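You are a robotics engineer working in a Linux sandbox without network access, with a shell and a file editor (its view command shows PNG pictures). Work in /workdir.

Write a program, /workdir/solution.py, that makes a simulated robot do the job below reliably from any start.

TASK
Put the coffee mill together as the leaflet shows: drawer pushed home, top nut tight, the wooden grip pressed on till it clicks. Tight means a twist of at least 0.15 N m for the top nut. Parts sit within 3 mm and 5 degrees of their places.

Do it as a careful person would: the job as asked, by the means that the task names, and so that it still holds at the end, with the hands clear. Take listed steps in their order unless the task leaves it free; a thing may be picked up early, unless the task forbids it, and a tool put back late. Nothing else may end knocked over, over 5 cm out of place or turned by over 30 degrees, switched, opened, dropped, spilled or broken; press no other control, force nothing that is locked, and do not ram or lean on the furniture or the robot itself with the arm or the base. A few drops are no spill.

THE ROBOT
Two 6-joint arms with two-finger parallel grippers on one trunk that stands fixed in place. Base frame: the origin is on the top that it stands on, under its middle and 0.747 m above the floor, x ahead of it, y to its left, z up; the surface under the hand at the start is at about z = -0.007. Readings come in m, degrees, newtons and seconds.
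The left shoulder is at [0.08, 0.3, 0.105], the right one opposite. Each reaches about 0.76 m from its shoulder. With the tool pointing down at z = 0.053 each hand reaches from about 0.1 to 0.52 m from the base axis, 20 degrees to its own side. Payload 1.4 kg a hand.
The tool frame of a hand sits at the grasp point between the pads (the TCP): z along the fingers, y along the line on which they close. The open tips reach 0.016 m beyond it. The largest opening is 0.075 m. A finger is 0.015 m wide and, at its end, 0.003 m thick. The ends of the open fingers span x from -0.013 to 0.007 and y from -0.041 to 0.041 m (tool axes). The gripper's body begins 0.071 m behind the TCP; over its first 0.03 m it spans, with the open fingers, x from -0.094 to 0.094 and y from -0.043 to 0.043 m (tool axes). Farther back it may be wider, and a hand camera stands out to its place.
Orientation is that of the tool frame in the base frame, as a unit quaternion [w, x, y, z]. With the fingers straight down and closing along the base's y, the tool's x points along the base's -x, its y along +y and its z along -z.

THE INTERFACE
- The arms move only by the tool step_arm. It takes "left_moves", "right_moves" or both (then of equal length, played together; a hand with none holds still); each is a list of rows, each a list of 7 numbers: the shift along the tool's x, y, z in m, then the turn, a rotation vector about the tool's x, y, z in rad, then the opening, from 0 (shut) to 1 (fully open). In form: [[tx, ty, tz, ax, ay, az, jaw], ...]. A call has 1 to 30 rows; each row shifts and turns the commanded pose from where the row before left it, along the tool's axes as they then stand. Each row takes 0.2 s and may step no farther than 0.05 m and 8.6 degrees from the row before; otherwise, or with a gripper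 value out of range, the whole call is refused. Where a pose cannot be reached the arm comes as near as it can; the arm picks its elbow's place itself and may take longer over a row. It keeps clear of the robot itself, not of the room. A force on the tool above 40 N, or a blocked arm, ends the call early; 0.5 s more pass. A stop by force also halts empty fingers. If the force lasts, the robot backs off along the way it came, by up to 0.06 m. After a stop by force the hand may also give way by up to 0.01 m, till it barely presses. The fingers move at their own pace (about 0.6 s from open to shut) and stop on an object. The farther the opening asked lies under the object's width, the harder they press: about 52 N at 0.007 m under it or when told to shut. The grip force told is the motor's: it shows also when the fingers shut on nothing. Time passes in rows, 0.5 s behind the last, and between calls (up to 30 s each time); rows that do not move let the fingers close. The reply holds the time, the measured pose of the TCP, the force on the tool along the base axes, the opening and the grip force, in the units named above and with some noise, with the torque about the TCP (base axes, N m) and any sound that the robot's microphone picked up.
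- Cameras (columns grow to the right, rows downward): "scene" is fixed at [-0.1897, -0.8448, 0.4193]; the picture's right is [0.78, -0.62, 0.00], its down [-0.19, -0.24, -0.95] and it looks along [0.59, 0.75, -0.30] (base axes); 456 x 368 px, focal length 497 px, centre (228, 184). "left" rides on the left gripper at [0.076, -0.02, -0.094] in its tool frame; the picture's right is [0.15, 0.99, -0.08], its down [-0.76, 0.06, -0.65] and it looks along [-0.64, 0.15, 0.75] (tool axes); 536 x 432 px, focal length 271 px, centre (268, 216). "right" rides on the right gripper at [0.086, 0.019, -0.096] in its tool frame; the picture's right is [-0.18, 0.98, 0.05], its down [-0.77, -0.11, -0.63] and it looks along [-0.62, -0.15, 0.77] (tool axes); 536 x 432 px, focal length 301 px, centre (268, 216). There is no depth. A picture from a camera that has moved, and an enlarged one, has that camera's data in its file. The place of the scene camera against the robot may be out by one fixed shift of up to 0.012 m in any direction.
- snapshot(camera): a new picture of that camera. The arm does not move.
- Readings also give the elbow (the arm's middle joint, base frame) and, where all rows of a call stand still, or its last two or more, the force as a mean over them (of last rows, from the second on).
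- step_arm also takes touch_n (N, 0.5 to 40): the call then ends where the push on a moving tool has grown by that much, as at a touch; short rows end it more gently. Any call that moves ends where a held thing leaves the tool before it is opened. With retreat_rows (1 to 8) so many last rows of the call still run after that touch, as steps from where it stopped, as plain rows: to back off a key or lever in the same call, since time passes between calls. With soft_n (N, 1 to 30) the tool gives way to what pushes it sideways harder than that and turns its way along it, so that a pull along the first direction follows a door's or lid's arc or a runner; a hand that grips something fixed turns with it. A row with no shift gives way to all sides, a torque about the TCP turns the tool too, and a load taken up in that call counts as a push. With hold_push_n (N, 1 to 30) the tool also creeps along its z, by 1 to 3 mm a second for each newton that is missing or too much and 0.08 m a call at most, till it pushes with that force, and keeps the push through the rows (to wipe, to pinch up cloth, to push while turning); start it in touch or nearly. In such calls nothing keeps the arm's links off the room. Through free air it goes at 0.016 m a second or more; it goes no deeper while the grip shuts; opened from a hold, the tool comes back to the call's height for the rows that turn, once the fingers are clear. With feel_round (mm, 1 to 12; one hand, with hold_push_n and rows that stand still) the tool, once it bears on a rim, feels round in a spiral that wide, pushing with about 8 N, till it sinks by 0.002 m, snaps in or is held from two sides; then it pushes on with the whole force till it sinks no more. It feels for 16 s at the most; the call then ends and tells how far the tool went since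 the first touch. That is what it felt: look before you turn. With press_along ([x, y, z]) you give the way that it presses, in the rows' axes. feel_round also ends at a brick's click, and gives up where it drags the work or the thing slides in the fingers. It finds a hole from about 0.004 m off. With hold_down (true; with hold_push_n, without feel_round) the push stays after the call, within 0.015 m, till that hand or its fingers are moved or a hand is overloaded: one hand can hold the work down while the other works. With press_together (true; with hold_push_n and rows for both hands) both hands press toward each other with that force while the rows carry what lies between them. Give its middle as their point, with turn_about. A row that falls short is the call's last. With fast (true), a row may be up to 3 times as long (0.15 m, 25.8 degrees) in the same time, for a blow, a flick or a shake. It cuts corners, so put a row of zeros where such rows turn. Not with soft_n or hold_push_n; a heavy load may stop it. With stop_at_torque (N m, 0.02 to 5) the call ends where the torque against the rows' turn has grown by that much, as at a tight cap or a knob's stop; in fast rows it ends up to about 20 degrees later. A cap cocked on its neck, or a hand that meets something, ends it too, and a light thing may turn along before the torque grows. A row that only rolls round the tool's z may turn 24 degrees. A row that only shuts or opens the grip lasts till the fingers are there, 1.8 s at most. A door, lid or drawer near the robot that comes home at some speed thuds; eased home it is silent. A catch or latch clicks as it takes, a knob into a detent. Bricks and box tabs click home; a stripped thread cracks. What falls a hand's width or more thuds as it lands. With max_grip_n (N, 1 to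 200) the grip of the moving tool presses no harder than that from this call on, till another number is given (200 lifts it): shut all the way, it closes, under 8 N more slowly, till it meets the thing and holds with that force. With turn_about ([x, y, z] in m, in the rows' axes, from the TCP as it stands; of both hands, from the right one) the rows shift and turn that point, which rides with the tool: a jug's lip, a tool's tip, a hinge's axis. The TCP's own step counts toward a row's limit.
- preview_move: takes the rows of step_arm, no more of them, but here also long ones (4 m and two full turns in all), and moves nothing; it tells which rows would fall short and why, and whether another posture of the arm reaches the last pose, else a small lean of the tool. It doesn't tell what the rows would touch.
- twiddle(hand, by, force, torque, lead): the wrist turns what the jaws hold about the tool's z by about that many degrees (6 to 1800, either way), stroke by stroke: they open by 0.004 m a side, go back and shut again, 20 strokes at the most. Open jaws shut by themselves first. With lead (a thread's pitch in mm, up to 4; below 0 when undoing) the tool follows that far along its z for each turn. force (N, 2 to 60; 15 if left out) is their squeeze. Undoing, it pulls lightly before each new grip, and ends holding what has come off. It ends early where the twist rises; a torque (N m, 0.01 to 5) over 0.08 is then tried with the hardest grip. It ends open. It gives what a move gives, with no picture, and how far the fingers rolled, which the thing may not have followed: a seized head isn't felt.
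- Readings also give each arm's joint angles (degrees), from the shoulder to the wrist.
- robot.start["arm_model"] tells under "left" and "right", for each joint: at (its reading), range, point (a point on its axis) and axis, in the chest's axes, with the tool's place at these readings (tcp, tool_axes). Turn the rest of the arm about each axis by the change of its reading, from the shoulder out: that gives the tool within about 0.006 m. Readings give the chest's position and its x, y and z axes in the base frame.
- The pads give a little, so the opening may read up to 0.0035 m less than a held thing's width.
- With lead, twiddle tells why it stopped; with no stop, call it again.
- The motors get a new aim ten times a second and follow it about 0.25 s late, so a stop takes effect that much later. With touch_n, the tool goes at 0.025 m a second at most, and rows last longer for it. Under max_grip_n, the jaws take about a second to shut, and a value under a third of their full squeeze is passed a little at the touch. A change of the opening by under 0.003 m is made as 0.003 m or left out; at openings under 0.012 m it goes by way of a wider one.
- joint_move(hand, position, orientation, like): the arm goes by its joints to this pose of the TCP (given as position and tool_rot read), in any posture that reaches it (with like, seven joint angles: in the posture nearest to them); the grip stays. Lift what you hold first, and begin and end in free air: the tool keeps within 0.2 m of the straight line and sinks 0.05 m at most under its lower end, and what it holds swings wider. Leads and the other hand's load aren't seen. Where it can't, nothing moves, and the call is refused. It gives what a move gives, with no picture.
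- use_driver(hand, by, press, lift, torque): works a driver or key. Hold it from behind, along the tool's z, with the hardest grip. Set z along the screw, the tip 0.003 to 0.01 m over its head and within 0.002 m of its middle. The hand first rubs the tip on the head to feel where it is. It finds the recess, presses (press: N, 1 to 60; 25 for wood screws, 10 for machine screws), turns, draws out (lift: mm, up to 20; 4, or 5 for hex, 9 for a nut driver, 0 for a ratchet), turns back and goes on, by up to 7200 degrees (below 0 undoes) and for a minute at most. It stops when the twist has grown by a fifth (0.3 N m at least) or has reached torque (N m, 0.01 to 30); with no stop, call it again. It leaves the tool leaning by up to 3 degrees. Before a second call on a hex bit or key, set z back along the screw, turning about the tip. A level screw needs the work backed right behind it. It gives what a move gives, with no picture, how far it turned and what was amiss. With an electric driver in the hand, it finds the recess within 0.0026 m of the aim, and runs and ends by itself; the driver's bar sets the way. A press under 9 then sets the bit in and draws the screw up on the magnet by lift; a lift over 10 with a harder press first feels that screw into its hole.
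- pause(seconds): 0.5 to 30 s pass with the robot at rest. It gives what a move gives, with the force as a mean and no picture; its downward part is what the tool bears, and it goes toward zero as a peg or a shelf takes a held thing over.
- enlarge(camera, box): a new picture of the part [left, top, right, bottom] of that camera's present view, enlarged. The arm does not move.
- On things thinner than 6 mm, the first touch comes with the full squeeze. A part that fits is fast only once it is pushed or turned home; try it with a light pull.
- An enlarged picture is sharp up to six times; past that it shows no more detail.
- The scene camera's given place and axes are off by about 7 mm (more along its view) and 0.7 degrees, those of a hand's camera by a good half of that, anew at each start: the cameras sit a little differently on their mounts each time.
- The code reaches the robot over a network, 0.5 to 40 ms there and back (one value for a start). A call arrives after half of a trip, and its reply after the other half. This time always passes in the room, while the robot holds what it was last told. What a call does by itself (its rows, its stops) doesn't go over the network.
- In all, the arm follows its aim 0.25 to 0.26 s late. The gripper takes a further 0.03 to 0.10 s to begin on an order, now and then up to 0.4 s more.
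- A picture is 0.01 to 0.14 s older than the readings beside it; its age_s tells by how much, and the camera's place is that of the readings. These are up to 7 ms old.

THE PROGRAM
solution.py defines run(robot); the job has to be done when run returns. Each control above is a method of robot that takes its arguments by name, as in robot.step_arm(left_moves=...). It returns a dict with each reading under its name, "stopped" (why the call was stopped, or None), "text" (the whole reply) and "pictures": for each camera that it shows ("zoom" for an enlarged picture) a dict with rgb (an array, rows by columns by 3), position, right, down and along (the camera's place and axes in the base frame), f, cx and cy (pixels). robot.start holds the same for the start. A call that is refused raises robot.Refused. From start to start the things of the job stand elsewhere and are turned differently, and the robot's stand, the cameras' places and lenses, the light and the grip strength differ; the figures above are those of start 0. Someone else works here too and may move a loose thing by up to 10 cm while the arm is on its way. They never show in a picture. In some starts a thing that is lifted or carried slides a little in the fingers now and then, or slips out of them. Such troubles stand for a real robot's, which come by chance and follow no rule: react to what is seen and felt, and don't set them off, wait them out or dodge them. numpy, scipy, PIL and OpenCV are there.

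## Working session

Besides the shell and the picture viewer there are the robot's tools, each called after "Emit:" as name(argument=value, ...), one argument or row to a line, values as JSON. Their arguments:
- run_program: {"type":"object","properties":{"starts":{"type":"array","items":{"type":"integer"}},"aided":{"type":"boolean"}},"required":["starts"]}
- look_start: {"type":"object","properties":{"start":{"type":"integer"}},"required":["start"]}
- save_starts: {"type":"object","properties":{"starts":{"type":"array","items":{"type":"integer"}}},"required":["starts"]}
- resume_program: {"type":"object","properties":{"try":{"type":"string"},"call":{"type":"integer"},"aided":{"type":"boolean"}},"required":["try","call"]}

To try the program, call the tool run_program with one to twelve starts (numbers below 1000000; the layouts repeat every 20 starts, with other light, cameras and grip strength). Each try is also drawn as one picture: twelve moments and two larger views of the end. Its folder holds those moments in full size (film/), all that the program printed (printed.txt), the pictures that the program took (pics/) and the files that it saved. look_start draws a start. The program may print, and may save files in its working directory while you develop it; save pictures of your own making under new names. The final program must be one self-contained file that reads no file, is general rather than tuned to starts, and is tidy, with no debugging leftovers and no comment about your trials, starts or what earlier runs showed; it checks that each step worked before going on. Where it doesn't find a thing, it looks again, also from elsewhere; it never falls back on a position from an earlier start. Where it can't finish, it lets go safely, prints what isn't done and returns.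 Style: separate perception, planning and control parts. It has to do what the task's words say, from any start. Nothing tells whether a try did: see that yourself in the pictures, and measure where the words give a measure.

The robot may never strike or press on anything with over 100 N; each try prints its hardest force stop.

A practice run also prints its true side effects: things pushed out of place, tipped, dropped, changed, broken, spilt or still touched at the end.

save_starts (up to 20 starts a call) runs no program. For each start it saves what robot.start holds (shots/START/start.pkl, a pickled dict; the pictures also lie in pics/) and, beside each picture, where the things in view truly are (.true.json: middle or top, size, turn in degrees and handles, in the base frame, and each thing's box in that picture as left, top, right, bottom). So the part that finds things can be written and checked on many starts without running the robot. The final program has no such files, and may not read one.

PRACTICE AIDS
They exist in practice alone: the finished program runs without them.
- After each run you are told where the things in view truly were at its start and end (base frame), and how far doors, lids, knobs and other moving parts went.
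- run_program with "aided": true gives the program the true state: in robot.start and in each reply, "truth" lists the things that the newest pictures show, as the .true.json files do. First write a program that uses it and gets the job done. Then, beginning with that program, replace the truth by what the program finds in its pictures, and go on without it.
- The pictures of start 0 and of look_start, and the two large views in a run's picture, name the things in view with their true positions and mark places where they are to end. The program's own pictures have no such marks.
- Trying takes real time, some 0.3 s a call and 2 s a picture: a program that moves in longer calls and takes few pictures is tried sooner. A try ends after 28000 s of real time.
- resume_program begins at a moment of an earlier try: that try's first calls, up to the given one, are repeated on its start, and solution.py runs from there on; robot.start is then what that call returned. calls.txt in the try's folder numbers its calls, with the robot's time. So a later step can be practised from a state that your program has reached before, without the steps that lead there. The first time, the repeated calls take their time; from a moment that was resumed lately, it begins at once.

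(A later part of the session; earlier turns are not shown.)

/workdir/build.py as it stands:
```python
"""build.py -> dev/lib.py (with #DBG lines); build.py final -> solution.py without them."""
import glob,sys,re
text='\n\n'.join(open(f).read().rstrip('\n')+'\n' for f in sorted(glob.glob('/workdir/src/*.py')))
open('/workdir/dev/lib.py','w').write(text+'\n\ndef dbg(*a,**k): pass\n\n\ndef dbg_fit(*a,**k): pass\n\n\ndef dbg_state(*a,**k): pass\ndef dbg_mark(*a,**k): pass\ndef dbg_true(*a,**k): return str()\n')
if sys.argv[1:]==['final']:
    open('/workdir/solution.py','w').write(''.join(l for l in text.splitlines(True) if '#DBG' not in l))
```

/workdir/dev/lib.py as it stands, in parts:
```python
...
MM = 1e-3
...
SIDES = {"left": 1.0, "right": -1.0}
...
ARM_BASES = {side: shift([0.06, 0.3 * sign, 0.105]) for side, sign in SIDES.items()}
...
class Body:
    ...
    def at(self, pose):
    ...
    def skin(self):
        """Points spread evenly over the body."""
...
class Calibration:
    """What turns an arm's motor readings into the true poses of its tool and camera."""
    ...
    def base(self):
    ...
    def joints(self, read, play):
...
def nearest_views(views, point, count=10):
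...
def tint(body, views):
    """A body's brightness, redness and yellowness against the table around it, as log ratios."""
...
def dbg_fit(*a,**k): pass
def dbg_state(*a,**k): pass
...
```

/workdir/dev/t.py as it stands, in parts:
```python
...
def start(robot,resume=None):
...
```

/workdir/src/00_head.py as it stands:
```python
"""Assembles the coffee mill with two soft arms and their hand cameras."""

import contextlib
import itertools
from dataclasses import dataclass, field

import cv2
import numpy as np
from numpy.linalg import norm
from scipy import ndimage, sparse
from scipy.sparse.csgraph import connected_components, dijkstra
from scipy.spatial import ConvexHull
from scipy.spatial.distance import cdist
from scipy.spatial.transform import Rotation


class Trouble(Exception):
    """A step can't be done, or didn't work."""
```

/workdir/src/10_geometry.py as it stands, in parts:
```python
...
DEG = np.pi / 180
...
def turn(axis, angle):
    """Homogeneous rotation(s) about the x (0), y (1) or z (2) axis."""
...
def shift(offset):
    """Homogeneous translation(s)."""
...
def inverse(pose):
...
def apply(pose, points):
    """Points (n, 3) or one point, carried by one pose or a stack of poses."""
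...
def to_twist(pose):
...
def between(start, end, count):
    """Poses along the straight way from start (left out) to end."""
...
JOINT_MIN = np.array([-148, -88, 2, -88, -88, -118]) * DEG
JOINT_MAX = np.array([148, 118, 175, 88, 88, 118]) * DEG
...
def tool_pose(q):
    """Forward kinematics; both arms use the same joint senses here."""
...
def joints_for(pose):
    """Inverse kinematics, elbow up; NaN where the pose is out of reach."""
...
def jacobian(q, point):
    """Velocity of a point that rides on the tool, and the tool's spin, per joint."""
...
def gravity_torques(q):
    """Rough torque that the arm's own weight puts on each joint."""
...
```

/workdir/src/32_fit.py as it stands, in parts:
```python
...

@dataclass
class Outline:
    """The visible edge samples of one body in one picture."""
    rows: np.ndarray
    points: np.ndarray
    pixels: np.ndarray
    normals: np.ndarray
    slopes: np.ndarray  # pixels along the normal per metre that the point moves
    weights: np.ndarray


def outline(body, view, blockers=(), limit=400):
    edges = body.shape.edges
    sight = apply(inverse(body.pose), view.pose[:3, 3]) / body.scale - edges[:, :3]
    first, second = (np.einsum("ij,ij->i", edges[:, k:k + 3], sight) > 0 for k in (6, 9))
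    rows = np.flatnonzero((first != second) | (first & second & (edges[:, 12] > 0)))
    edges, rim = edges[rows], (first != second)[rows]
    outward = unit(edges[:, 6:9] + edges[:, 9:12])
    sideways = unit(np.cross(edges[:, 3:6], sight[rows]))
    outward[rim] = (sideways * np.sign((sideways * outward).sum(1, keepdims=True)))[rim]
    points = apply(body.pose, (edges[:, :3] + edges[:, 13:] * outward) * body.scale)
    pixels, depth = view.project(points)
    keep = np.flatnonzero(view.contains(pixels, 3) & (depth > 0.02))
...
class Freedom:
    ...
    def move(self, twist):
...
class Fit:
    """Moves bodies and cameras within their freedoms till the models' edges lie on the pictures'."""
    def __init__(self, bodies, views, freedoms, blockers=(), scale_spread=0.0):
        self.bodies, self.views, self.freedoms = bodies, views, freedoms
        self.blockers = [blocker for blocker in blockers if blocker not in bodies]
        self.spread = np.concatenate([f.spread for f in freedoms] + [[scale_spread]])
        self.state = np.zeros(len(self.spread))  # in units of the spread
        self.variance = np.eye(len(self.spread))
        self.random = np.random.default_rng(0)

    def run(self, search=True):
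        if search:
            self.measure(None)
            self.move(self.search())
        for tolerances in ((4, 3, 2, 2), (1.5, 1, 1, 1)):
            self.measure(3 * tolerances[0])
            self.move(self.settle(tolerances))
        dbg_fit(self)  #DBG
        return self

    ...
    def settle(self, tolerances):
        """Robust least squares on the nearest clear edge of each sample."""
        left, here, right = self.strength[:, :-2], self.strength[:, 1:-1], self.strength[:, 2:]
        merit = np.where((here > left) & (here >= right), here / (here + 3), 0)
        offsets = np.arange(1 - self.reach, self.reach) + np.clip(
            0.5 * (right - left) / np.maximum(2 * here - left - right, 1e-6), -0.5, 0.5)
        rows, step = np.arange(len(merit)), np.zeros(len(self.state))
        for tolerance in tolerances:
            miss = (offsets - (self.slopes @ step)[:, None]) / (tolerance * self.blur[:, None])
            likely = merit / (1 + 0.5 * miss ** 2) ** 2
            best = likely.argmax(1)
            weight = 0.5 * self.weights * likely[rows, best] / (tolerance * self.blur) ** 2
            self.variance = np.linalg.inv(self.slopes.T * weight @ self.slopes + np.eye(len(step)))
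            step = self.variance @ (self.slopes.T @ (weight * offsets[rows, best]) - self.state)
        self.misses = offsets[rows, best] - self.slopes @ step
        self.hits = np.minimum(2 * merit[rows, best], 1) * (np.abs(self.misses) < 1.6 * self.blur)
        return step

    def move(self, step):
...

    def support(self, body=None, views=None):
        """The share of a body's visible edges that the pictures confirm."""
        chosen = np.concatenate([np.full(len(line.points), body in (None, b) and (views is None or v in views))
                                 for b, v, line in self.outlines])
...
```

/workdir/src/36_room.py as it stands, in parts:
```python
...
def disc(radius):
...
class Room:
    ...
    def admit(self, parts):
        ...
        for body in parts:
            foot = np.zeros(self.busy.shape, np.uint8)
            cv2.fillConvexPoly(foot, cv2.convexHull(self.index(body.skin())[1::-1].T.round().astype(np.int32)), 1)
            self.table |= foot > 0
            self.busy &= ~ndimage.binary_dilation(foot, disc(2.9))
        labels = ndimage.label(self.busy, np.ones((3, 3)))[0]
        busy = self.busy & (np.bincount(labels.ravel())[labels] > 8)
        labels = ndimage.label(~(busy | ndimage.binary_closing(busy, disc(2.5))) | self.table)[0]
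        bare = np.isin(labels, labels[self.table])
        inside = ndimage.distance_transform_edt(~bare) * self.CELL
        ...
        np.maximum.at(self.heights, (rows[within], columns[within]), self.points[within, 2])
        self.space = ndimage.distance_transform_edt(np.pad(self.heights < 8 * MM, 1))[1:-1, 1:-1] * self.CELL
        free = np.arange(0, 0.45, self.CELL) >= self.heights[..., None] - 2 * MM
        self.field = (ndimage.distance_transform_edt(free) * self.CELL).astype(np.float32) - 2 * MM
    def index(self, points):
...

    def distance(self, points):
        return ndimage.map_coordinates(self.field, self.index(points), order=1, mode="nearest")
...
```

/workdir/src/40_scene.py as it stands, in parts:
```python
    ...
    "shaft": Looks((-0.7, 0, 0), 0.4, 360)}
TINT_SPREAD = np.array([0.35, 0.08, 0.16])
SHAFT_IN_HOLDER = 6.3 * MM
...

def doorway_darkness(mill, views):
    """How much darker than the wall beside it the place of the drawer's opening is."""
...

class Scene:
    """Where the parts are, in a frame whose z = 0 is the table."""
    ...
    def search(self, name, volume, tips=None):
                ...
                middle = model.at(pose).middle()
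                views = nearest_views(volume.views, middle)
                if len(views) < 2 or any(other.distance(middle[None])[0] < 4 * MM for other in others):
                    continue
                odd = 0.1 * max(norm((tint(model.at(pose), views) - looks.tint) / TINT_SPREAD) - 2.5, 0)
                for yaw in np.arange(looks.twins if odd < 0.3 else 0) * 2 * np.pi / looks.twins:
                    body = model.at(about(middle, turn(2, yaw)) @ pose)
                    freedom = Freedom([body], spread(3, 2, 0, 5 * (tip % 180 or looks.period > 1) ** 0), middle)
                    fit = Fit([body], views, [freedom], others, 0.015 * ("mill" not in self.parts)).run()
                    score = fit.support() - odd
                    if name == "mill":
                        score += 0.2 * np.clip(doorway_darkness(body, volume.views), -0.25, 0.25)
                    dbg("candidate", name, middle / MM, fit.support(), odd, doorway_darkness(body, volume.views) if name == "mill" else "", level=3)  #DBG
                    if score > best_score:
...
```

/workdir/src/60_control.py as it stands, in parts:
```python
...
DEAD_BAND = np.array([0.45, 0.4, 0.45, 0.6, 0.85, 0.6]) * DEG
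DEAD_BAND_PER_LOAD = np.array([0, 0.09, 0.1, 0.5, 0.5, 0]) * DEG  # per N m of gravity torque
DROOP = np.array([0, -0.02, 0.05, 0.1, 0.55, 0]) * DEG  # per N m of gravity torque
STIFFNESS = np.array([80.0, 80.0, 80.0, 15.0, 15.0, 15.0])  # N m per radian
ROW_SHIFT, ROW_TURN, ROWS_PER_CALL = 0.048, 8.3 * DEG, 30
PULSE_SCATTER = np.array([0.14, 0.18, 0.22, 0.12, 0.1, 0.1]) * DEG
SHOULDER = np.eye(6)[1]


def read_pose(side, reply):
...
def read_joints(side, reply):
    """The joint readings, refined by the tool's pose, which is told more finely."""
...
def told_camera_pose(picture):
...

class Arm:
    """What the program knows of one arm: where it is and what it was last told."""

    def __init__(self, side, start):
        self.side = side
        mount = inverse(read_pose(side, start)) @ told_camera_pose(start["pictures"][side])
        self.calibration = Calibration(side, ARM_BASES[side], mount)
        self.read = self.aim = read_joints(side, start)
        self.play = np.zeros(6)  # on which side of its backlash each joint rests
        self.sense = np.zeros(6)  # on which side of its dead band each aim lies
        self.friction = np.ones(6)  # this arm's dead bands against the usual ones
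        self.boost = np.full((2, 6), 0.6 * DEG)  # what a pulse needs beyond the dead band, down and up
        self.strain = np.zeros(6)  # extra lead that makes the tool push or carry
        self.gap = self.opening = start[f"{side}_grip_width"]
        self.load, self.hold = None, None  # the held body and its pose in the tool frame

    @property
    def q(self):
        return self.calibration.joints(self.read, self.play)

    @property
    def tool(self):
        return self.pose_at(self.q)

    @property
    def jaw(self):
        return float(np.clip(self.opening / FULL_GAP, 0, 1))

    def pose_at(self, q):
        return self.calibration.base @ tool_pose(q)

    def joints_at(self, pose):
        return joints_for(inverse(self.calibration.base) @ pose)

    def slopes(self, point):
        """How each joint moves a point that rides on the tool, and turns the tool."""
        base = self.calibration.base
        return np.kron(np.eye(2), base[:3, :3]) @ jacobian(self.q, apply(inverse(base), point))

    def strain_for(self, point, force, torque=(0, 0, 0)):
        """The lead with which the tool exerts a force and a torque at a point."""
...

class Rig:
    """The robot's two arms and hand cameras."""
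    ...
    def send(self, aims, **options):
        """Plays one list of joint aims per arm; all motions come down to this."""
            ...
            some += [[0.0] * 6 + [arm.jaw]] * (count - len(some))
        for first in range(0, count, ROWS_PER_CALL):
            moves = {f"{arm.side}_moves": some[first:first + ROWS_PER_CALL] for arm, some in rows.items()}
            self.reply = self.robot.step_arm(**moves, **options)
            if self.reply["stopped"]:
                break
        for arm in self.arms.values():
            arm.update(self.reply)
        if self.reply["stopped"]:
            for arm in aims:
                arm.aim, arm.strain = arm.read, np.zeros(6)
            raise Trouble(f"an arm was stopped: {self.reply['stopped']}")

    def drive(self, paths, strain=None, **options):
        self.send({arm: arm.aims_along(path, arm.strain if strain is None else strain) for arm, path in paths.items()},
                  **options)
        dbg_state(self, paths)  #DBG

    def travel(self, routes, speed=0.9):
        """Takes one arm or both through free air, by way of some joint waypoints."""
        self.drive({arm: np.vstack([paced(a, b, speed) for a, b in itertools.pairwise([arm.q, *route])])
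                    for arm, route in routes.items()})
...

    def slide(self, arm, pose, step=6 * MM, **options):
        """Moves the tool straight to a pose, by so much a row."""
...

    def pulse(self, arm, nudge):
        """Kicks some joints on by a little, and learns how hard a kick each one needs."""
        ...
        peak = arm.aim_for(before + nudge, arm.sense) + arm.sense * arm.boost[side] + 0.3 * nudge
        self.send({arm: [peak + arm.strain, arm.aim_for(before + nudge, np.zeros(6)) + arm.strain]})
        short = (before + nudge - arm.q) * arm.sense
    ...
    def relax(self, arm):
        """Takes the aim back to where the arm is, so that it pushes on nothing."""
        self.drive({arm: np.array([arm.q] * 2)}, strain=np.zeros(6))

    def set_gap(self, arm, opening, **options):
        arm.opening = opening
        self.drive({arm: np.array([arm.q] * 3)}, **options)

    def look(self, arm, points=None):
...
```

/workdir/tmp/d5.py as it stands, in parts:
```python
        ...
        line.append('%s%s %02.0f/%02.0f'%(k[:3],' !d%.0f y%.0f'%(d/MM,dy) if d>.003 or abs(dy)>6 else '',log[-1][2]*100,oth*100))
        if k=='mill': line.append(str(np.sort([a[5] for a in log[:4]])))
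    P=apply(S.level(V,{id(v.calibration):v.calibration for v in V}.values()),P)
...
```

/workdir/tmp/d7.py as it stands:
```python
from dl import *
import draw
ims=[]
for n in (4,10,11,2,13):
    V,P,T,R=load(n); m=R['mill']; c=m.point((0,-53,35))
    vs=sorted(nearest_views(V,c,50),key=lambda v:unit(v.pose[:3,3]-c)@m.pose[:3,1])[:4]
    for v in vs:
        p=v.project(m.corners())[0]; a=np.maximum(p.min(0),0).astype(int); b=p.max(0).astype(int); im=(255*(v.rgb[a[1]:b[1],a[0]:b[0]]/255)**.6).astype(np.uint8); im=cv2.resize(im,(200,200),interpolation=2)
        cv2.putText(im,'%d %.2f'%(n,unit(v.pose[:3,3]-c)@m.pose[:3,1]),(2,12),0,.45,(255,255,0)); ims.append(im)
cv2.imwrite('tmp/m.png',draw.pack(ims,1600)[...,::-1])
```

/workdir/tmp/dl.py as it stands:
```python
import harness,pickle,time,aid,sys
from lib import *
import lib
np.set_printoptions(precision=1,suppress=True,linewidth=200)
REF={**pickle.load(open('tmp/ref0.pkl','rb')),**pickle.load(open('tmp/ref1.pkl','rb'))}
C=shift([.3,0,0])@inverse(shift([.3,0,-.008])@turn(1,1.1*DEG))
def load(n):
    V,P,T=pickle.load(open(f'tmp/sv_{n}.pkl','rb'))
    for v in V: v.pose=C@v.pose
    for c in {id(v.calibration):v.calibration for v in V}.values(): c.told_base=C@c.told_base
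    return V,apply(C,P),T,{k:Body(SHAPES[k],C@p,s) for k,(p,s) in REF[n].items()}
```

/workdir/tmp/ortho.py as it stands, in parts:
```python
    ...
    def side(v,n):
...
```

View /workdir/tmp/m.png

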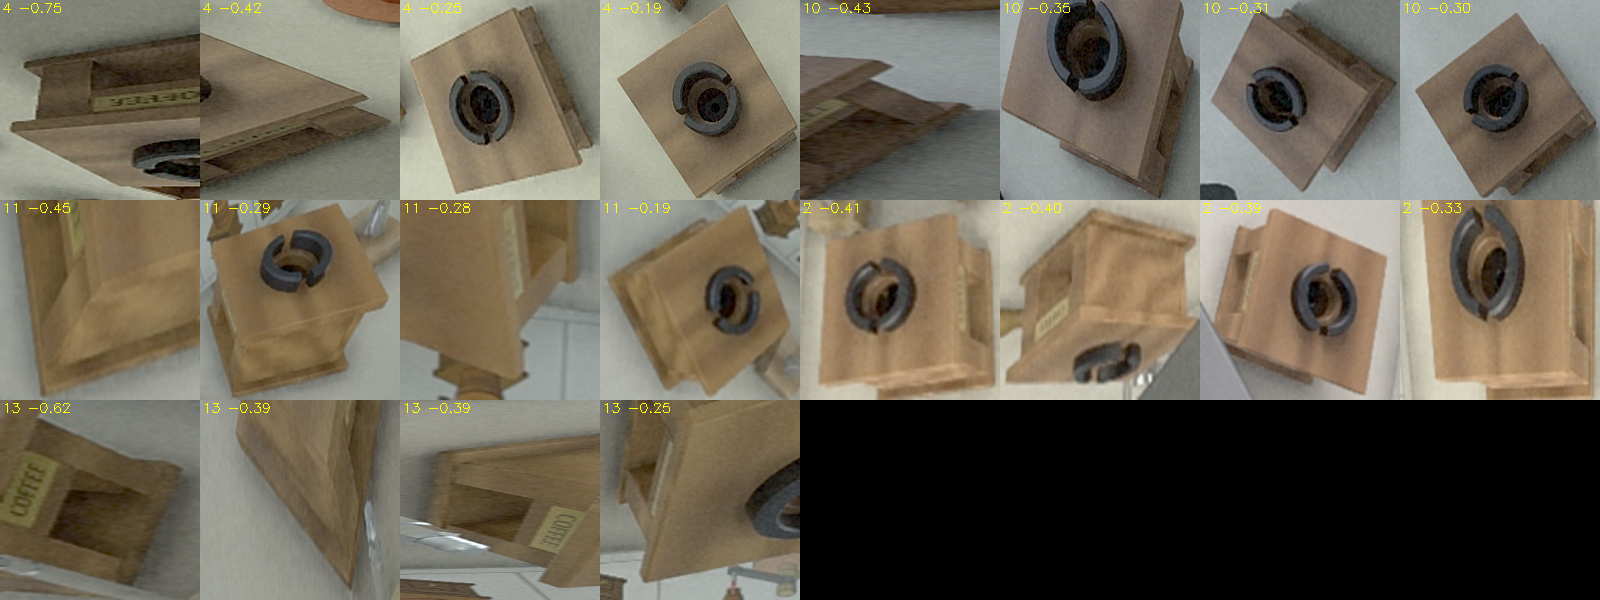

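```bash
cd /workdir && python3 - <<'E'
p='/workdir/src/32_fit.py'; s=open(p).read()
a=s.index('    def support(')
s=s[:a]+'''    def support(self, body=None, where=None):
        """The share of a body's visible edges that the pictures confirm; `where` picks edges by x, y, z (mm)."""
        chosen = np.concatenate([np.full(len(line.rows), body in (None, owner))
                                 & (where is None or where(*(owner.shape.edges[line.rows, :3] / MM).T))
                                 for owner, _, line in self.outlines])
        return (self.hits * self.weights)[chosen].sum() / (self.weights[chosen].sum() + 4)
'''
open(p,'w').write(s)
p='/workdir/src/40_scene.py'; s=open(p).read()
a=s.index('def doorway_darkness'); b=s.index('class Scene')
s=s[:a]+'''def doorway(x, y, z):
    return (np.abs(x) < 31) & (y < -43) & (z > 14) & (z < 50)


'''+s[b:]
s=s.replace('''                    if name == "mill":
                        score += 0.2 * np.clip(doorway_darkness(body, volume.views), -0.25, 0.25)
''','''                    if name == "mill":
                        score += 0.3 * (fit.support(where=doorway) - 0.3)
''').replace('doorway_darkness(body, volume.views) if name','fit.support(where=doorway) if name').replace("views = nearest_views(volume.views, middle)","views = nearest_views(volume.views, middle, 20 if name == \"mill\" else 9)")
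s=s.replace("5 * (tip % 180 or looks.period > 1) ** 0)","5 if tip % 180 or looks.period > 1 else 0)")
open(p,'w').write(s)
p='/workdir/src/36_room.py'; s=open(p).read()
s=s.replace('''            self.busy &= ~ndimage.binary_dilation(foot, disc(2.9))
        labels = ndimage.label(self.busy, np.ones((3, 3)))[0]
        busy = self.busy & (np.bincount(labels.ravel())[labels] > 8)
        labels = ndimage.label(~(busy | ndimage.binary_closing(busy, disc(2.5))) | self.table)[0]
''','''        from_parts = ndimage.distance_transform_edt(~self.table) * self.CELL
        busy = self.busy & (from_parts > 14 * MM)
        solid = ndimage.binary_opening(ndimage.binary_closing(busy, disc(2.5)), disc(2.3))
        busy &= solid | (from_parts > 35 * MM)  # thin streaks beside a part are its shadow
        labels = ndimage.label(busy, np.ones((3, 3)))[0]
        busy &= np.bincount(labels.ravel())[labels] > 8
        labels = ndimage.label(~(busy | ndimage.binary_closing(busy, disc(2.5))) | self.table)[0]
''')
s=s.replace('''        self.space = ndimage.distance_transform_edt(np.pad(self.heights < 8 * MM, 1))[1:-1, 1:-1] * self.CELL
''','''        feet = [base[:3, 3] + [0, 0.1 * SIDES[side], 0] for side, base in ARM_BASES.items()]
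        surely_table = self.footprint(np.vstack([self.cells[self.table], feet]))
        self.space = np.minimum(ndimage.distance_transform_edt(self.heights < 8 * MM),
                                16 - ndimage.distance_transform_edt(~surely_table) + ndimage.distance_transform_edt(surely_table)) * self.CELL
''')
s=s.replace('''            foot = np.zeros(self.busy.shape, np.uint8)
            cv2.fillConvexPoly(foot, cv2.convexHull(self.index(body.skin())[1::-1].T.round().astype(np.int32)), 1)
            self.table |= foot > 0
''','''            self.table |= self.footprint(body.skin())
''').replace('''    def distance(self''','''    def footprint(self, points):
        hull = cv2.convexHull(self.index(points)[1::-1].T.round().astype(np.int32))
        return cv2.fillConvexPoly(np.zeros(self.busy.shape, np.uint8), hull, 1) > 0

    def distance(self''')
open(p,'w').write(s)
E
python3 build.py; sed -i 's/np.sort(\[a\[5\] for a in log\[:4\]\])/np.sort([int(100*a[5]) for a in log[:4]])/' tmp/d5.py; ./par tmp/d5.py | sed -E 's/(hop|lid|dra|cra|col|hol|gri) [0-9]+\/[-0-9]+ //g'
```

```text
0 mil 80/00 [ 2  5 15 78] nut 86/43 rin 64/30 32s
1 mil 70/00 [ 0  4  6 63] nut 75/31 rin 45/25 29s
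2 mil 79/00 [ 0  6 13 64] nut 71/59 rin 55/14 28s
3 mil 77/00 [ 4 13 30 68] nut 72/51 rin 57/31 27s
4 mil 81/00 [ 0  0 12 64] nut 74/59 rin 65/31 29s
5 mil 75/00 [ 8  9 10 52] nut 83/46 rin 61/33 28s
6 mil 68/00 [10 14 15 16] nut 83/54 rin 60/16 30s
7 mil 86/00 [ 5  6 12 78] nut 73/24 rin 68/15 30s
8 mil !d2 y180 56/00 [ 0  1 15 23] cra !d19 y2 53/00 nut 58/25 rin !d3 y-1 59/26 26s
9 mil 82/00 [ 0  2  5 67] dra !d3 y-0 74/00 nut 80/63 rin 64/24 27s
10 mil 82/00 [ 0  3  6 79] nut 75/29 rin 59/22 30s
11 mil 77/00 [ 1 13 20 65] nut 69/25 rin 63/25 30s
12 mil 82/00 [ 0  6 13 66] nut 77/57 rin 69/32 29s
Traceback (most recent call last):
  File "/workdir/tmp/d5.py", line 7, in <module>
    d=norm((b.middle()-R[k].middle())[:2]); dy=wrap(heading(b.pose[:3,0])-heading(R[k].pose[:3,0]),{'holder':np.pi/2,'ring':np.pi}.get(k,2*np.pi))/DEG*(k not in ROUND)
            ^^^^^^^^
AttributeError: 'NoneType' object has no attribute 'middle'
```

```bash
cd /workdir && sed -i 's/^        d=norm((b.middle/        if b is None: print(k,log)\n&/' tmp/d5.py && ./py tmp/d5.py 13 2>&1 | head -5 | cut -c1-1500; sed -i 's/for n in (4,10,11,2,13)/for n in (6,8)/' tmp/d7.py; ./py tmp/d7.py
```

```text
hopper [('candidate', 'hopper', array([377.5, 250. ,  30.5]), np.float64(0.6211584379410652), np.float64(0.2842466977121504), ''), ('search', 'hopper', 0.34, None)]
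Traceback (most recent call last):
  File "/workdir/tmp/d5.py", line 8, in <module>
    d=norm((b.middle()-R[k].middle())[:2]); dy=wrap(heading(b.pose[:3,0])-heading(R[k].pose[:3,0]),{'holder':np.pi/2,'ring':np.pi}.get(k,2*np.pi))/DEG*(k not in ROUND)
            ^^^^^^^^
```

View /workdir/tmp/m.png

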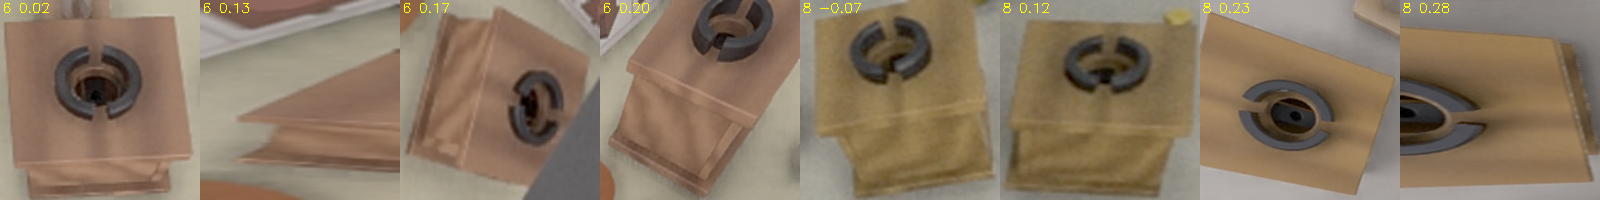

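```bash
cd /workdir && python3 - <<'E'
p='/workdir/src/32_fit.py'; s=open(p).read()
a=s.index('    def support(')
s=s[:a]+'''    def tally(self, body=None, where=None):
        """How many of a body's edge samples are confirmed, and how many are in view; `where` picks by x, y, z (mm)."""
        chosen = np.concatenate([np.full(len(line.rows), body in (None, owner))
                                 & (where is None or where(*(owner.shape.edges[line.rows, :3] / MM).T))
                                 for owner, _, line in self.outlines])
        return (self.hits * self.weights)[chosen].sum(), self.weights[chosen].sum()

    def support(self, body=None, where=None):
        """The share of a body's visible edges that the pictures confirm."""
        confirmed, visible = self.tally(body, where)
        return confirmed / (visible + 4)
'''
open(p,'w').write(s)
p='/workdir/src/40_scene.py'; s=open(p).read()
s=s.replace('''                        score += 0.3 * (fit.support(where=doorway) - 0.3)
''','''                        confirmed, visible = fit.tally(where=doorway)
                        score += 0.3 * (confirmed - 0.35 * visible) / (visible + 40)
''').replace("fit.support(where=doorway) if name","score if name")
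s=s.replace('''                odd = 0.1 * max(norm((tint(model.at(pose), views) - looks.tint) / TINT_SPREAD) - 2.5, 0)
                for yaw in np.arange(looks.twins if odd < 0.3 else 0) * 2 * np.pi / looks.twins:''','''                odd = norm((tint(model.at(pose), views) - looks.tint) / TINT_SPREAD) if looks.tint else 0
                for yaw in np.arange(looks.twins if odd < 7 else 0) * 2 * np.pi / looks.twins:''')
s=s.replace("score = fit.support() - odd","score = fit.support() - 0.06 * max(odd - 2, 0)").replace("fit.support(), odd,","fit.support(), 0.06 * max(odd - 2, 0),")
a=s.index('@dataclass'); b=s.index('TINT_SPREAD =')
s=s[:a]+'''@dataclass
class Looks:
    """How a part shows in the pictures."""
    support: float  # the share of its edges that the pictures have to confirm
    period: int = 1  # the turn (degrees) after which its outline is much the same
    twins: int = 1  # how many turns are easily taken for each other
    tint: tuple = None


LOOKS = {  # in the order in which they are looked for
    "mill": Looks(0.38, 90, 4),
    "hopper": Looks(0.33),
    "lid": Looks(0.48),
    "drawer": Looks(0.42, 360, 2),
    "crank": Looks(0.42, 360, 2, (-1.35, -0.04, -0.12)),
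    "collar": Looks(0.42, tint=(-0.35, 0.15, 0.7)),
    "holder": Looks(0.55, 90, tint=(-0.3, 0.13, 0.16)),
    "grip": Looks(0.55, 360, 2, (-0.4, 0.26, 0.36)),
    "nut": Looks(0.45, tint=(-0.25, 0.17, 0.72)),
    "ring": Looks(0.34, 180, tint=(-1.05, 0, 0)),
    "shaft": Looks(0.4, 360)}
'''+s[b:]
open(p,'w').write(s)
E
python3 build.py; sed -i "s/^        if k=='mill'/        if k=='nut': line.append(str([a[2][:2].round() for a in log[:-1] if a[3]-a[4]==oth and oth>.5]))\n&/" tmp/d5.py; ./par tmp/d5.py | sed -E 's/(hop|lid|dra|cra|col) [0-9]+\/[-0-9]+ //g'
```

```text
0 mil 76/00 [48 50 55 75] hol 88/66 gri 85/48 nut 86/43 [] rin 64/29 32s
1 mil 67/00 [44 44 54 66] hol 81/57 gri 88/52 nut 75/31 [] rin 45/23 29s
2 mil 76/00 [52 53 62 76] hol 87/46 gri 94/56 nut 71/59 [array([240.,  90.])] rin 55/18 31s
3 mil 74/00 [50 56 64 73] hol 84/60 gri 96/44 nut 72/51 [array([235., -10.])] rin 57/29 30s
4 mil 76/00 [60 60 66 76] hol 89/61 gri 89/52 nut 74/59 [array([ 408., -268.])] rin 65/31 30s
5 mil 71/00 [53 54 54 70] hol 89/64 gri 91/52 nut 83/48 [] rin 61/30 30s
6 mil 73/00 [57 60 60 72] hol 87/41 gri 89/45 nut 83/54 [array([ 225., -125.])] rin 60/16 31s
7 mil 80/00 [55 59 60 80] hol 88/59 gri 86/49 nut 73/24 [] rin 68/18 32s
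8 mil 60/00 [48 53 56 60] cra !d19 y2 54/00 hol 78/51 gri 73/37 nut 58/24 [] rin !d3 y-2 59/33 28s
9 mil 79/00 [52 57 66 78] dra !d3 y-0 74/32 hol 82/51 gri 97/36 nut 80/63 [array([ 163., -195.])] rin 64/24 29s
10 mil 76/00 [57 61 62 76] hol 89/65 gri 92/46 nut 75/29 [] rin 59/21 31s
11 mil 72/00 [52 52 61 71] hol 85/64 gri 92/34 nut 69/24 [] rin 63/23 30s
12 mil 79/00 [56 57 67 79] hol 89/47 gri 87/33 nut 77/57 [array([295.,   5.])] rin 69/29 31s
13 mil 79/00 [58 59 67 78] hol 88/68 gri 93/51 nut 83/31 [] rin 68/25 32s
14 mil 70/00 [45 48 58 69] hol 84/24 gri 87/45 nut 74/06 [] rin 51/28 28s
15 mil 74/00 [55 56 66 74] hol 85/51 gri 88/51 nut 79/52 [array([200.,  -3.])] rin 62/34 31s
16 mil 73/00 [60 61 61 72] hol 86/62 gri 97/59 nut 81/63 [array([ 383., -123.])] rin 65/20 32s
17 mil 65/00 [39 43 50 64] hol 88/39 gri 81/37 nut 65/54 [array([ 298., -108.])] rin 47/00 29s
18 mil 70/00 [50 52 56 70] hol 86/55 gri 85/43 nut 79/44 [] rin 61/26 32s
19 mil 76/00 [51 57 61 75] hol 85/58 gri 92/45 nut 72/37 [] rin 66/22 30s
```

```bash
cd /workdir && grep -h torque runs/026*/log.txt | cut -c1-130 | tail -8; grep -h torque runs/027*/log.txt | cut -c1-200;  grep -h torque runs/028*/log.txt | cut -c1-160| head -8; cat tmp/p2.py; grep -h TEXT runs/0{18,19,20,21,22,23}*/log.txt | cut -c1-330 | sort -k4 | awk '!s[substr($0,index($0,"TEXT"),40)]++' | head
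```

```text
655 866s torque [ 2. -6.  7.] [-2.1, -2.6, -2.3] 11.90
664 879s torque [ 2. -9. 12.] [-2.0, -1.0, -2.5] 11.90
673 892s torque [ 0. -5.  9.] [-2.1, -2.8, -2.3] 14.10
682 905s torque [ 2. -8.  9.] [-2.4, -2.1, -3.2] 13.30
691 919s torque [ 4.  0. 24.] [-4.5, -2.1, -2.2] 12.10
700 932s torque [ 3.  5. 20.] [-2.7, -2.2, -2.0] 11.60
709 945s torque [ 1.  2. 17.] [-2.0, -2.7, -2.5] 15.30
718 959s torque [ 7.  5. 27.] [-2.9, -1.8, -2.3] 17.00
728 970s torque [ 0. 13. 22.] [-3.4, -2.6, -3.6] 57.00 yaw 41.0 TRUE nut c=[ -1.    1.  198.5] yaw 28 tilt 1 z [188. 207.] TRUE crank c=[  0.   41.  190.5] yaw 88 tilt 1 z [176. 205.]
730 972s torque [-15.   7.  22.] [-3.9, -3.4, -3.3] 56.40 yaw 31.2 TRUE nut c=[ -2.    2.  198.5] yaw 19 tilt 1 z [188. 207.] TRUE crank c=[  0.   41.  190.5] yaw 88 tilt 1 z [176. 205.]
732 974s torque [-7.  7. 24.] [-3.4, -2.3, -2.9] 57.20 yaw 21.4 TRUE nut c=[ -2.    2.  198.5] yaw 9 tilt 1 z [188. 207.] TRUE crank c=[  0.   41.  190.5] yaw 87 tilt 1 z [176. 205.]
734 976s torque [ 6. 13. 31.] [-3.6, -2.9, -1.5] 57.80 yaw 11.5 TRUE nut c=[ -2.    1.  198.5] yaw -1 tilt 1 z [188. 207.] TRUE crank c=[  1.   41.  190.5] yaw 87 tilt 1 z [176. 205.]
736 978s torque [-10.  18.  30.] [-3.5, -2.9, -2.4] 57.40 yaw 1.7 TRUE nut c=[ -2.    2.  198.5] yaw -10 tilt 1 z [188. 207.] TRUE crank c=[  1.   42.  190.5] yaw 87 tilt 1 z [176. 205.]
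738 980s torque [-18.  11.  47.] [-5.3, -3.5, -1.4] 56.80 yaw -7.1 TRUE nut c=[ -2.    1.  198.5] yaw -17 tilt 1 z [188. 207.] TRUE crank c=[  3.   39.9 191.5] yaw 82 tilt 1 z [176. 205.]
740 982s torque [-22.  14.  60.] [-6.6, -4.1, -1.1] 56.80 yaw -15.9 TRUE nut c=[ -4.   -0.  198.5] yaw -24 tilt 2 z [189. 207.] TRUE crank c=[  6.   38.9 191.5] yaw 76 tilt 2 z [177. 206.]
742 984s torque [-5. 17. 38.] [-6.2, -2.7, -1.8] 57.10 yaw -27.9 TRUE nut c=[ -3.   -0.  198.5] yaw -35 tilt 1 z [188. 207.] TRUE crank c=[  6.   39.9 191.5] yaw 78 tilt 1 z [176. 205.]
744 986s torque [-10.  14.  36.] [-6.5, -3.0, -1.0] 56.90 yaw -38.0 TRUE nut c=[ -3.    1.  198.5] yaw -45 tilt 1 z [188. 207.] TRUE crank c=[  6.   39.9 191.5] yaw 78 tilt 1 z [176. 205.]
746 988s torque [ 2. 19. 53.] [-6.0, -0.4, -2.0] 57.30 yaw -46.9 TRUE nut c=[ -2.    1.8 198.5] yaw -51 tilt 1 z [188. 207.] TRUE crank c=[  6.9  41.4 191.5] yaw 77 tilt 1 z [176. 205.]
745 989s torque [-5.  2. 29.] [-3.4, -3.9, -1.7] yaw 31.1 [165.0, -96.0, 18.0, -180.0] [0.275, 0.002, 0.197] 1
747 991s torque [-16.  -9.  33.] [-5.0, -1.4, -2.1] yaw 11.8 [153.0, -104.0, 18.0, 177.0] [0.28, 0.003, 0.198] 2
749 994s torque [-22.  -4.  34.] [-3.8, -0.5, -3.0] yaw -8.1 [134.0, -103.0, 18.0, 176.0] [0.278, 0.003, 0.197] 2
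751 996s torque [-10.  14.  62.] [-6.4, 2.4, -2.6] yaw -26.7 [120.0, -112.0, 18.0, 169.0] [0.284, 0.0, 0.199] 4
753 998s torque [ 2.  8. 47.] [-5.2, 1.8, -2.3] yaw -48.1 [121.0, -110.0, 18.0, 167.0] [0.283, 0.002, 0.199] 4
762 1010s torque [10.  2.  6.] [-2.7, 0.0, -3.1] yaw 29.7 [130.0, -102.0, 18.0, 167.0] [0.288, 0.012, 0.197] 1
764 1013s torque [6. 4. 8.] [-2.7, -0.7, -1.6] yaw 9.6 [130.0, -102.0, 18.0, 167.0] [0.288, 0.012, 0.197] 1
766 1015s torque [ 0. -8. 10.] [-3.1, 0.0, -2.4] yaw -10.4 [130.0, -102.0, 18.0, 167.0] [0.288, 0.012, 0.197] 1
from logs import *
import sys
class A(Arm):
    def __init__(s,side,cal):
        s.side=side; s.calibration=cal; s.read=np.array([0,-20,100,75,0,0])*DEG; s.play=np.zeros(6); s.gap=.075; s.load=None
lib.dbg=lambda *a,level=1:print(*[('%.2f'%x if isinstance(x,float) else x) for x in a]) if level<int(sys.argv[1]) else 0
for s in map(int,sys.argv[2:]):
    S,V,cal,truth,P=pickle.load(open(f'tmp/scene_{s}.pkl','rb')); S.stack=[S.parts['mill']]
    arms=[A(h,cal[h]) for h in SIDES]; pl=Planner(S,arms); t=time.time()
    site,way=pl.site(); print(s,'site',site[:2,3],heading(site[:3,0])/DEG,way,time.time()-t)
    def show(n,m):
        if m is None: print('  ',n,'NONE'); return
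        T=m.stations[-1]@m.grasp; b=S.parts[n]
        (m.cost>1.5 or n=='mill' or m.stations[-1][2,3]<.02) and print('  ',n,m.arm.side,'cost %.1f'%m.cost,m.stations[-1][:3,3],'yaw %.0f'%(heading(m.stations[-1][:3,0])/DEG),'pitch %.0f'%(np.arcsin(-T[2,0])/DEG),(m.arm.joints_at(b.pose@m.grasp)/DEG).round(),(m.arm.joints_at(T)/DEG).round(),'%.1fs'%(time.time()-t))
        b.pose=m.stations[-1]
        if b not in S.stack: S.stack.append(b)
    for n in way: t=time.time(); show(n,pl.aside(n,site)); S.stack=S.stack[:1]
    for k in range(3):
        if not np.allclose(site,S.parts['mill'].pose): t=time.time(); show('mill',pl.mill_move(site))
    for n in 'drawer shaft ring hopper lid collar crank nut'.split():
        t=time.time(); show(n,pl.fitting(n))
```

```bash
cd /workdir && python3 - <<'E'
p='/workdir/src/00_head.py'; s=open(p).read()
s=s.replace("from dataclasses import dataclass, field","from dataclasses import dataclass, field, replace")
open(p,'w').write(s)

p='/workdir/src/32_fit.py'; s=open(p).read()
s=s.replace('''        self.random = np.random.default_rng(0)
''','''        self.random = np.random.default_rng(0)
        self.before = self.poses()

    def poses(self):
        return [(member, member.pose) for freedom in self.freedoms for member in freedom.members]
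''')
s=s.replace('''        self.variance = np.eye(len(self.spread))
''','').replace('''            self.variance = np.linalg.inv(self.slopes.T * weight @ self.slopes + np.eye(len(step)))
            step = self.variance @ (self.slopes.T @ (weight * offsets[rows, best]) - self.state)
''','''            step = np.linalg.solve(self.slopes.T * weight @ self.slopes + np.eye(len(step)),
                                   self.slopes.T @ (weight * offsets[rows, best]) - self.state)
''').replace("        dbg_fit(self)  #DBG\n","")
s+='''

def restore(poses):
    for thing, pose in poses:
        thing.pose = pose


def best_fit(bodies, views, freedoms, blockers, least, yaws=(), where=None):
    """Fits ever more loosely till the first body is well confirmed; None, with nothing moved, if it never is.

    It is the first freedom that is loosened. With `yaws`, it is also tried turned by each of them,
    and the edges picked by `where` decide.
    """
    best, best_score, best_poses = None, -np.inf, []
    for slack in (1, 2.5, 6):
        for yaw in yaws if len(yaws) and slack < 6 else [0]:
            own = [replace(freedom, spread=freedom.spread * (1 if k else slack)) for k, freedom in enumerate(freedoms)]
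            fit = Fit(bodies, views, own, blockers)
            own[0].move(np.r_[0, 0, 0, yaw * bodies[0].pose[:3, 2]])
            score = fit.run().support(bodies[0]) + (fit.support(bodies[0], where) if where else 0) - 0.01 * slack
            if score > best_score:
                best, best_score, best_poses = fit, score, fit.poses()
            restore(fit.before)
        if best.support(bodies[0]) > least + 0.2:
            break
    dbg_fit(best)  #DBG
    if best.support(bodies[0]) < least:
        return None
    restore(best_poses)
    return best
'''
open(p,'w').write(s)

p='/workdir/src/60_control.py'; s=open(p).read()
a=s.index('class Arm:'); 
s=s[:a]+'''class Arm:
    """What the program knows of one arm: where it is and what it was last told."""

    def __init__(self, side, start):
        self.side = side
        mount = inverse(read_pose(side, start)) @ told_camera_pose(start["pictures"][side])
        self.calibration = Calibration(side, STAND @ ARM_BASES[side], mount)
        self.read = self.aim = read_joints(side, start)
        self.doubt = np.zeros((6, 6))  # covariance of the rigid error in the pose that the aim stands for
        self.play = np.zeros(6)  # on which side of its backlash each joint rests
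        self.sense = np.zeros(6)  # on which side of its dead band each aim lies
        self.friction = np.ones(6)  # this arm's dead bands against the usual ones
        self.boost = np.full((2, 6), 0.6 * DEG)  # what a pulse needs beyond the dead band, down and up
        self.force = np.zeros(3)  # what the tool has to carry or push with
        self.gap = self.opening = start[f"{side}_grip_width"]
        self.load, self.hold = None, None  # the held body and its pose in the tool frame

    @property
    def q(self):
        return self.calibration.joints(self.read, self.play)

    @property
    def tool(self):
        return self.pose_at(self.q)

    @property
    def shoulder(self):
        return self.calibration.base[:3, 3]

    @property
    def jaw(self):
        return float(np.clip(self.opening / FULL_GAP, 0, 1))

    def pose_at(self, q):
        return self.calibration.base @ tool_pose(q)

    def joints_at(self, pose):
        return joints_for(inverse(self.calibration.base) @ pose)

    def slopes(self, point):
        """How each joint moves a point that rides on the tool, and turns the tool."""
        base = self.calibration.base
        return np.kron(np.eye(2), base[:3, :3]) @ jacobian(self.q, apply(inverse(base), point))

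    def load_torques(self, q):
        return self.force @ jacobian(q, apply(tool_pose(q), PAD))[:3]

    def dead_band(self, q):
        return self.friction * (DEAD_BAND + DEAD_BAND_PER_LOAD * np.abs(gravity_torques(q) + self.load_torques(q)))

    def aim_for(self, q, sense):
        read = q - self.calibration.errors[:6]
        read += q - self.calibration.joints(read, np.where(sense, sense, self.play))
        return read + sense * self.dead_band(q) - DROOP * gravity_torques(q) + self.load_torques(q) / STIFFNESS

    def aims_along(self, path):
        """The aims that lead the joints along a path."""
        aims, self.sense = [], np.zeros(6)
        for before, q in itertools.pairwise([self.q, *path]):
            self.sense = np.clip(self.sense + (q - before) / (0.15 * DEG), -1, 1)
            aims.append(self.aim_for(q, self.sense))
        return aims

    def rows(self, aims):
        rows = []
        for before, after in itertools.pairwise(tool_pose(np.array([self.aim, *aims]))):
            twist = to_twist(inverse(before) @ after)
            pieces = 1 + int(max(norm(twist[:3]) / ROW_SHIFT, norm(twist[3:]) / ROW_TURN))
            for a, b in itertools.pairwise([before, *between(before, after, pieces)]):
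                rows.append([*to_twist(inverse(a) @ b).tolist(), self.jaw])
        self.aim = aims[-1]
        return rows

    def update(self, reply):
        read = read_joints(self.side, reply)
        change = (read - self.read) * (np.abs(read - self.read) > 0.08 * DEG)
        self.play = np.where(np.abs(change) > 2 * DEG, self.sense, np.clip(self.play + change / BACKLASH, -1, 1))
        self.read, self.gap = read, reply[f"{self.side}_grip_width"]
        if self.load is not None:
            self.load.pose = self.tool @ self.hold

    def lose_aim(self):
        """After a stop, the aim is only known to be within the dead bands."""
        self.aim = self.aim_for(self.q, np.zeros(6))
        slopes = jacobian(self.aim, np.zeros(3)) * self.dead_band(self.q)
        self.doubt = slopes @ slopes.T

    def learn(self):
        """After a move through free air, corrects the aim and the dead bands by where the joints came to rest."""
        band, lag = self.dead_band(self.q), self.aim - self.aim_for(self.q, self.sense)
        dbg("learn", self.side[0], lag / DEG, self.sense, self.friction * 10, "w %.1f" % np.linalg.lstsq((jacobian(self.q, apply(tool_pose(self.q), PAD))[2] / STIFFNESS * (abs(self.sense) == 1))[:, None], lag, rcond=None)[0][0], level=4)  #DBG
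        slopes = np.linalg.pinv(jacobian(self.aim, np.zeros(3)))
        noise = np.diag((band * (1.3 - np.abs(self.sense))) ** 2 + np.maximum(np.abs(lag) - 2 * band, 0))
        gain = self.doubt @ slopes.T @ np.linalg.inv(slopes @ self.doubt @ slopes.T + noise)
        self.aim = self.aim - slopes @ gain @ lag
        self.doubt = self.doubt - gain @ slopes @ self.doubt
        surprise = np.clip(self.sense * lag / band, -0.5, 0.5) * (np.abs(self.sense) == 1)
        self.friction = np.clip(self.friction * (1 + 0.1 * surprise), 0.6, 1.7)


'''+s[s.index('class Rig:'):]
s=s.replace("np.abs(gravity_torques(q) + self.load_torques(q))","np.abs(gravity_torques(q) - self.load_torques(q))")
s=s.replace("SHOULDER = np.eye(6)[1]\n","SHOULDER = np.eye(6)[1]\nSTAND = shift([0, 0, 2 * MM]) @ turn(1, -1.1 * DEG)  # the base frame against the table, till that is measured\n")
a=s.index('        for first in range(0, count'); b=s.index('    def travel')
s=s[:a]+'''        for first in range(0, count, ROWS_PER_CALL):
            moves = {f"{arm.side}_moves": some[first:first + ROWS_PER_CALL] for arm, some in rows.items()}
            self.reply = self.robot.step_arm(**moves, **options)
            stopped = self.reply["stopped"] or "short by" in self.reply["text"] and "it fell short"
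            if stopped:
                break
        for arm in self.arms.values():
            arm.update(self.reply)
        if stopped:
            for arm in aims:
                arm.lose_aim()
            raise Trouble(f"an arm was stopped: {stopped}")

    def drive(self, paths, **options):
        if not all(np.all((path > JOINT_MIN - 3 * DEG) & (path < JOINT_MAX + 3 * DEG)) for path in paths.values()):
            raise Trouble("a pose is out of reach")
        self.send({arm: arm.aims_along(path) for arm, path in paths.items()}, **options)
        dbg_state(self, paths)  #DBG

'''+s[b:]
a=s.index('    def slide'); b=s.index('    def pulse')
s=s[:a]+'''    def slide(self, arm, pose, step=6 * MM):
        """Moves the tool straight to a pose, by so much a row."""
        twist = to_twist(inverse(arm.tool) @ pose)
        count = 1 + int(max(norm(twist[:3]), 0.08 * norm(twist[3:])) / step)
        self.drive({arm: arm.joints_at(between(arm.tool, pose, count))})

'''+s[b:]
s=s.replace("[peak + arm.strain, arm.aim_for(before + nudge, np.zeros(6)) + arm.strain]","[peak, arm.aim_for(before + nudge, np.zeros(6))]")
s=s.replace("self.drive({arm: np.array([arm.q] * 2)}, strain=np.zeros(6))","arm.force = np.zeros(3)\n        self.drive({arm: np.array([arm.q] * 2)})")
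s=s.replace('''    def set_gap(self, arm, opening, **options):
        arm.opening = opening
        self.drive({arm: np.array([arm.q] * 3)}, **options)
''','''    def set_gap(self, arm, opening, squeeze=200):
        arm.opening = opening
        self.drive({arm: np.array([arm.q] * (3 if opening else 6))}, max_grip_n=squeeze)
''')
open(p,'w').write(s)
E
grep -n "gravity_torques" -A8 src/10_geometry.py | tail -9; grep -h "short by" runs/*/log.txt | head -3 | cut -c1-500; grep -h "heard" runs/*/log.txt | head -5 | cut -c1-200
```

```text
156:def gravity_torques(q):
157-    """Rough torque that the arm's own weight puts on each joint."""
158-    points = arm_points(q)
159-    middles = (points[1:] + points[:-1]) / 2
160-    hand = apply(tool_pose(q), [-0.04, 0, -0.11])
161-    torques = np.zeros(6)
162-    for last, (point, mass) in enumerate(zip([*middles, points[3], hand], [1.2, 0.9, 0.45, 0.35, 0.7]), 2):
163-        torques[:last] -= 9.81 * mass * jacobian(q, point)[2, :last]
164-    return torques
778 1010s TEXT left hand out of reach, approached as far as the arm can: row 4 (row 4: the arm would meet the other arm; short by 0.003 m and 0.0 degrees)
831 1075s TEXT heard: snap
```

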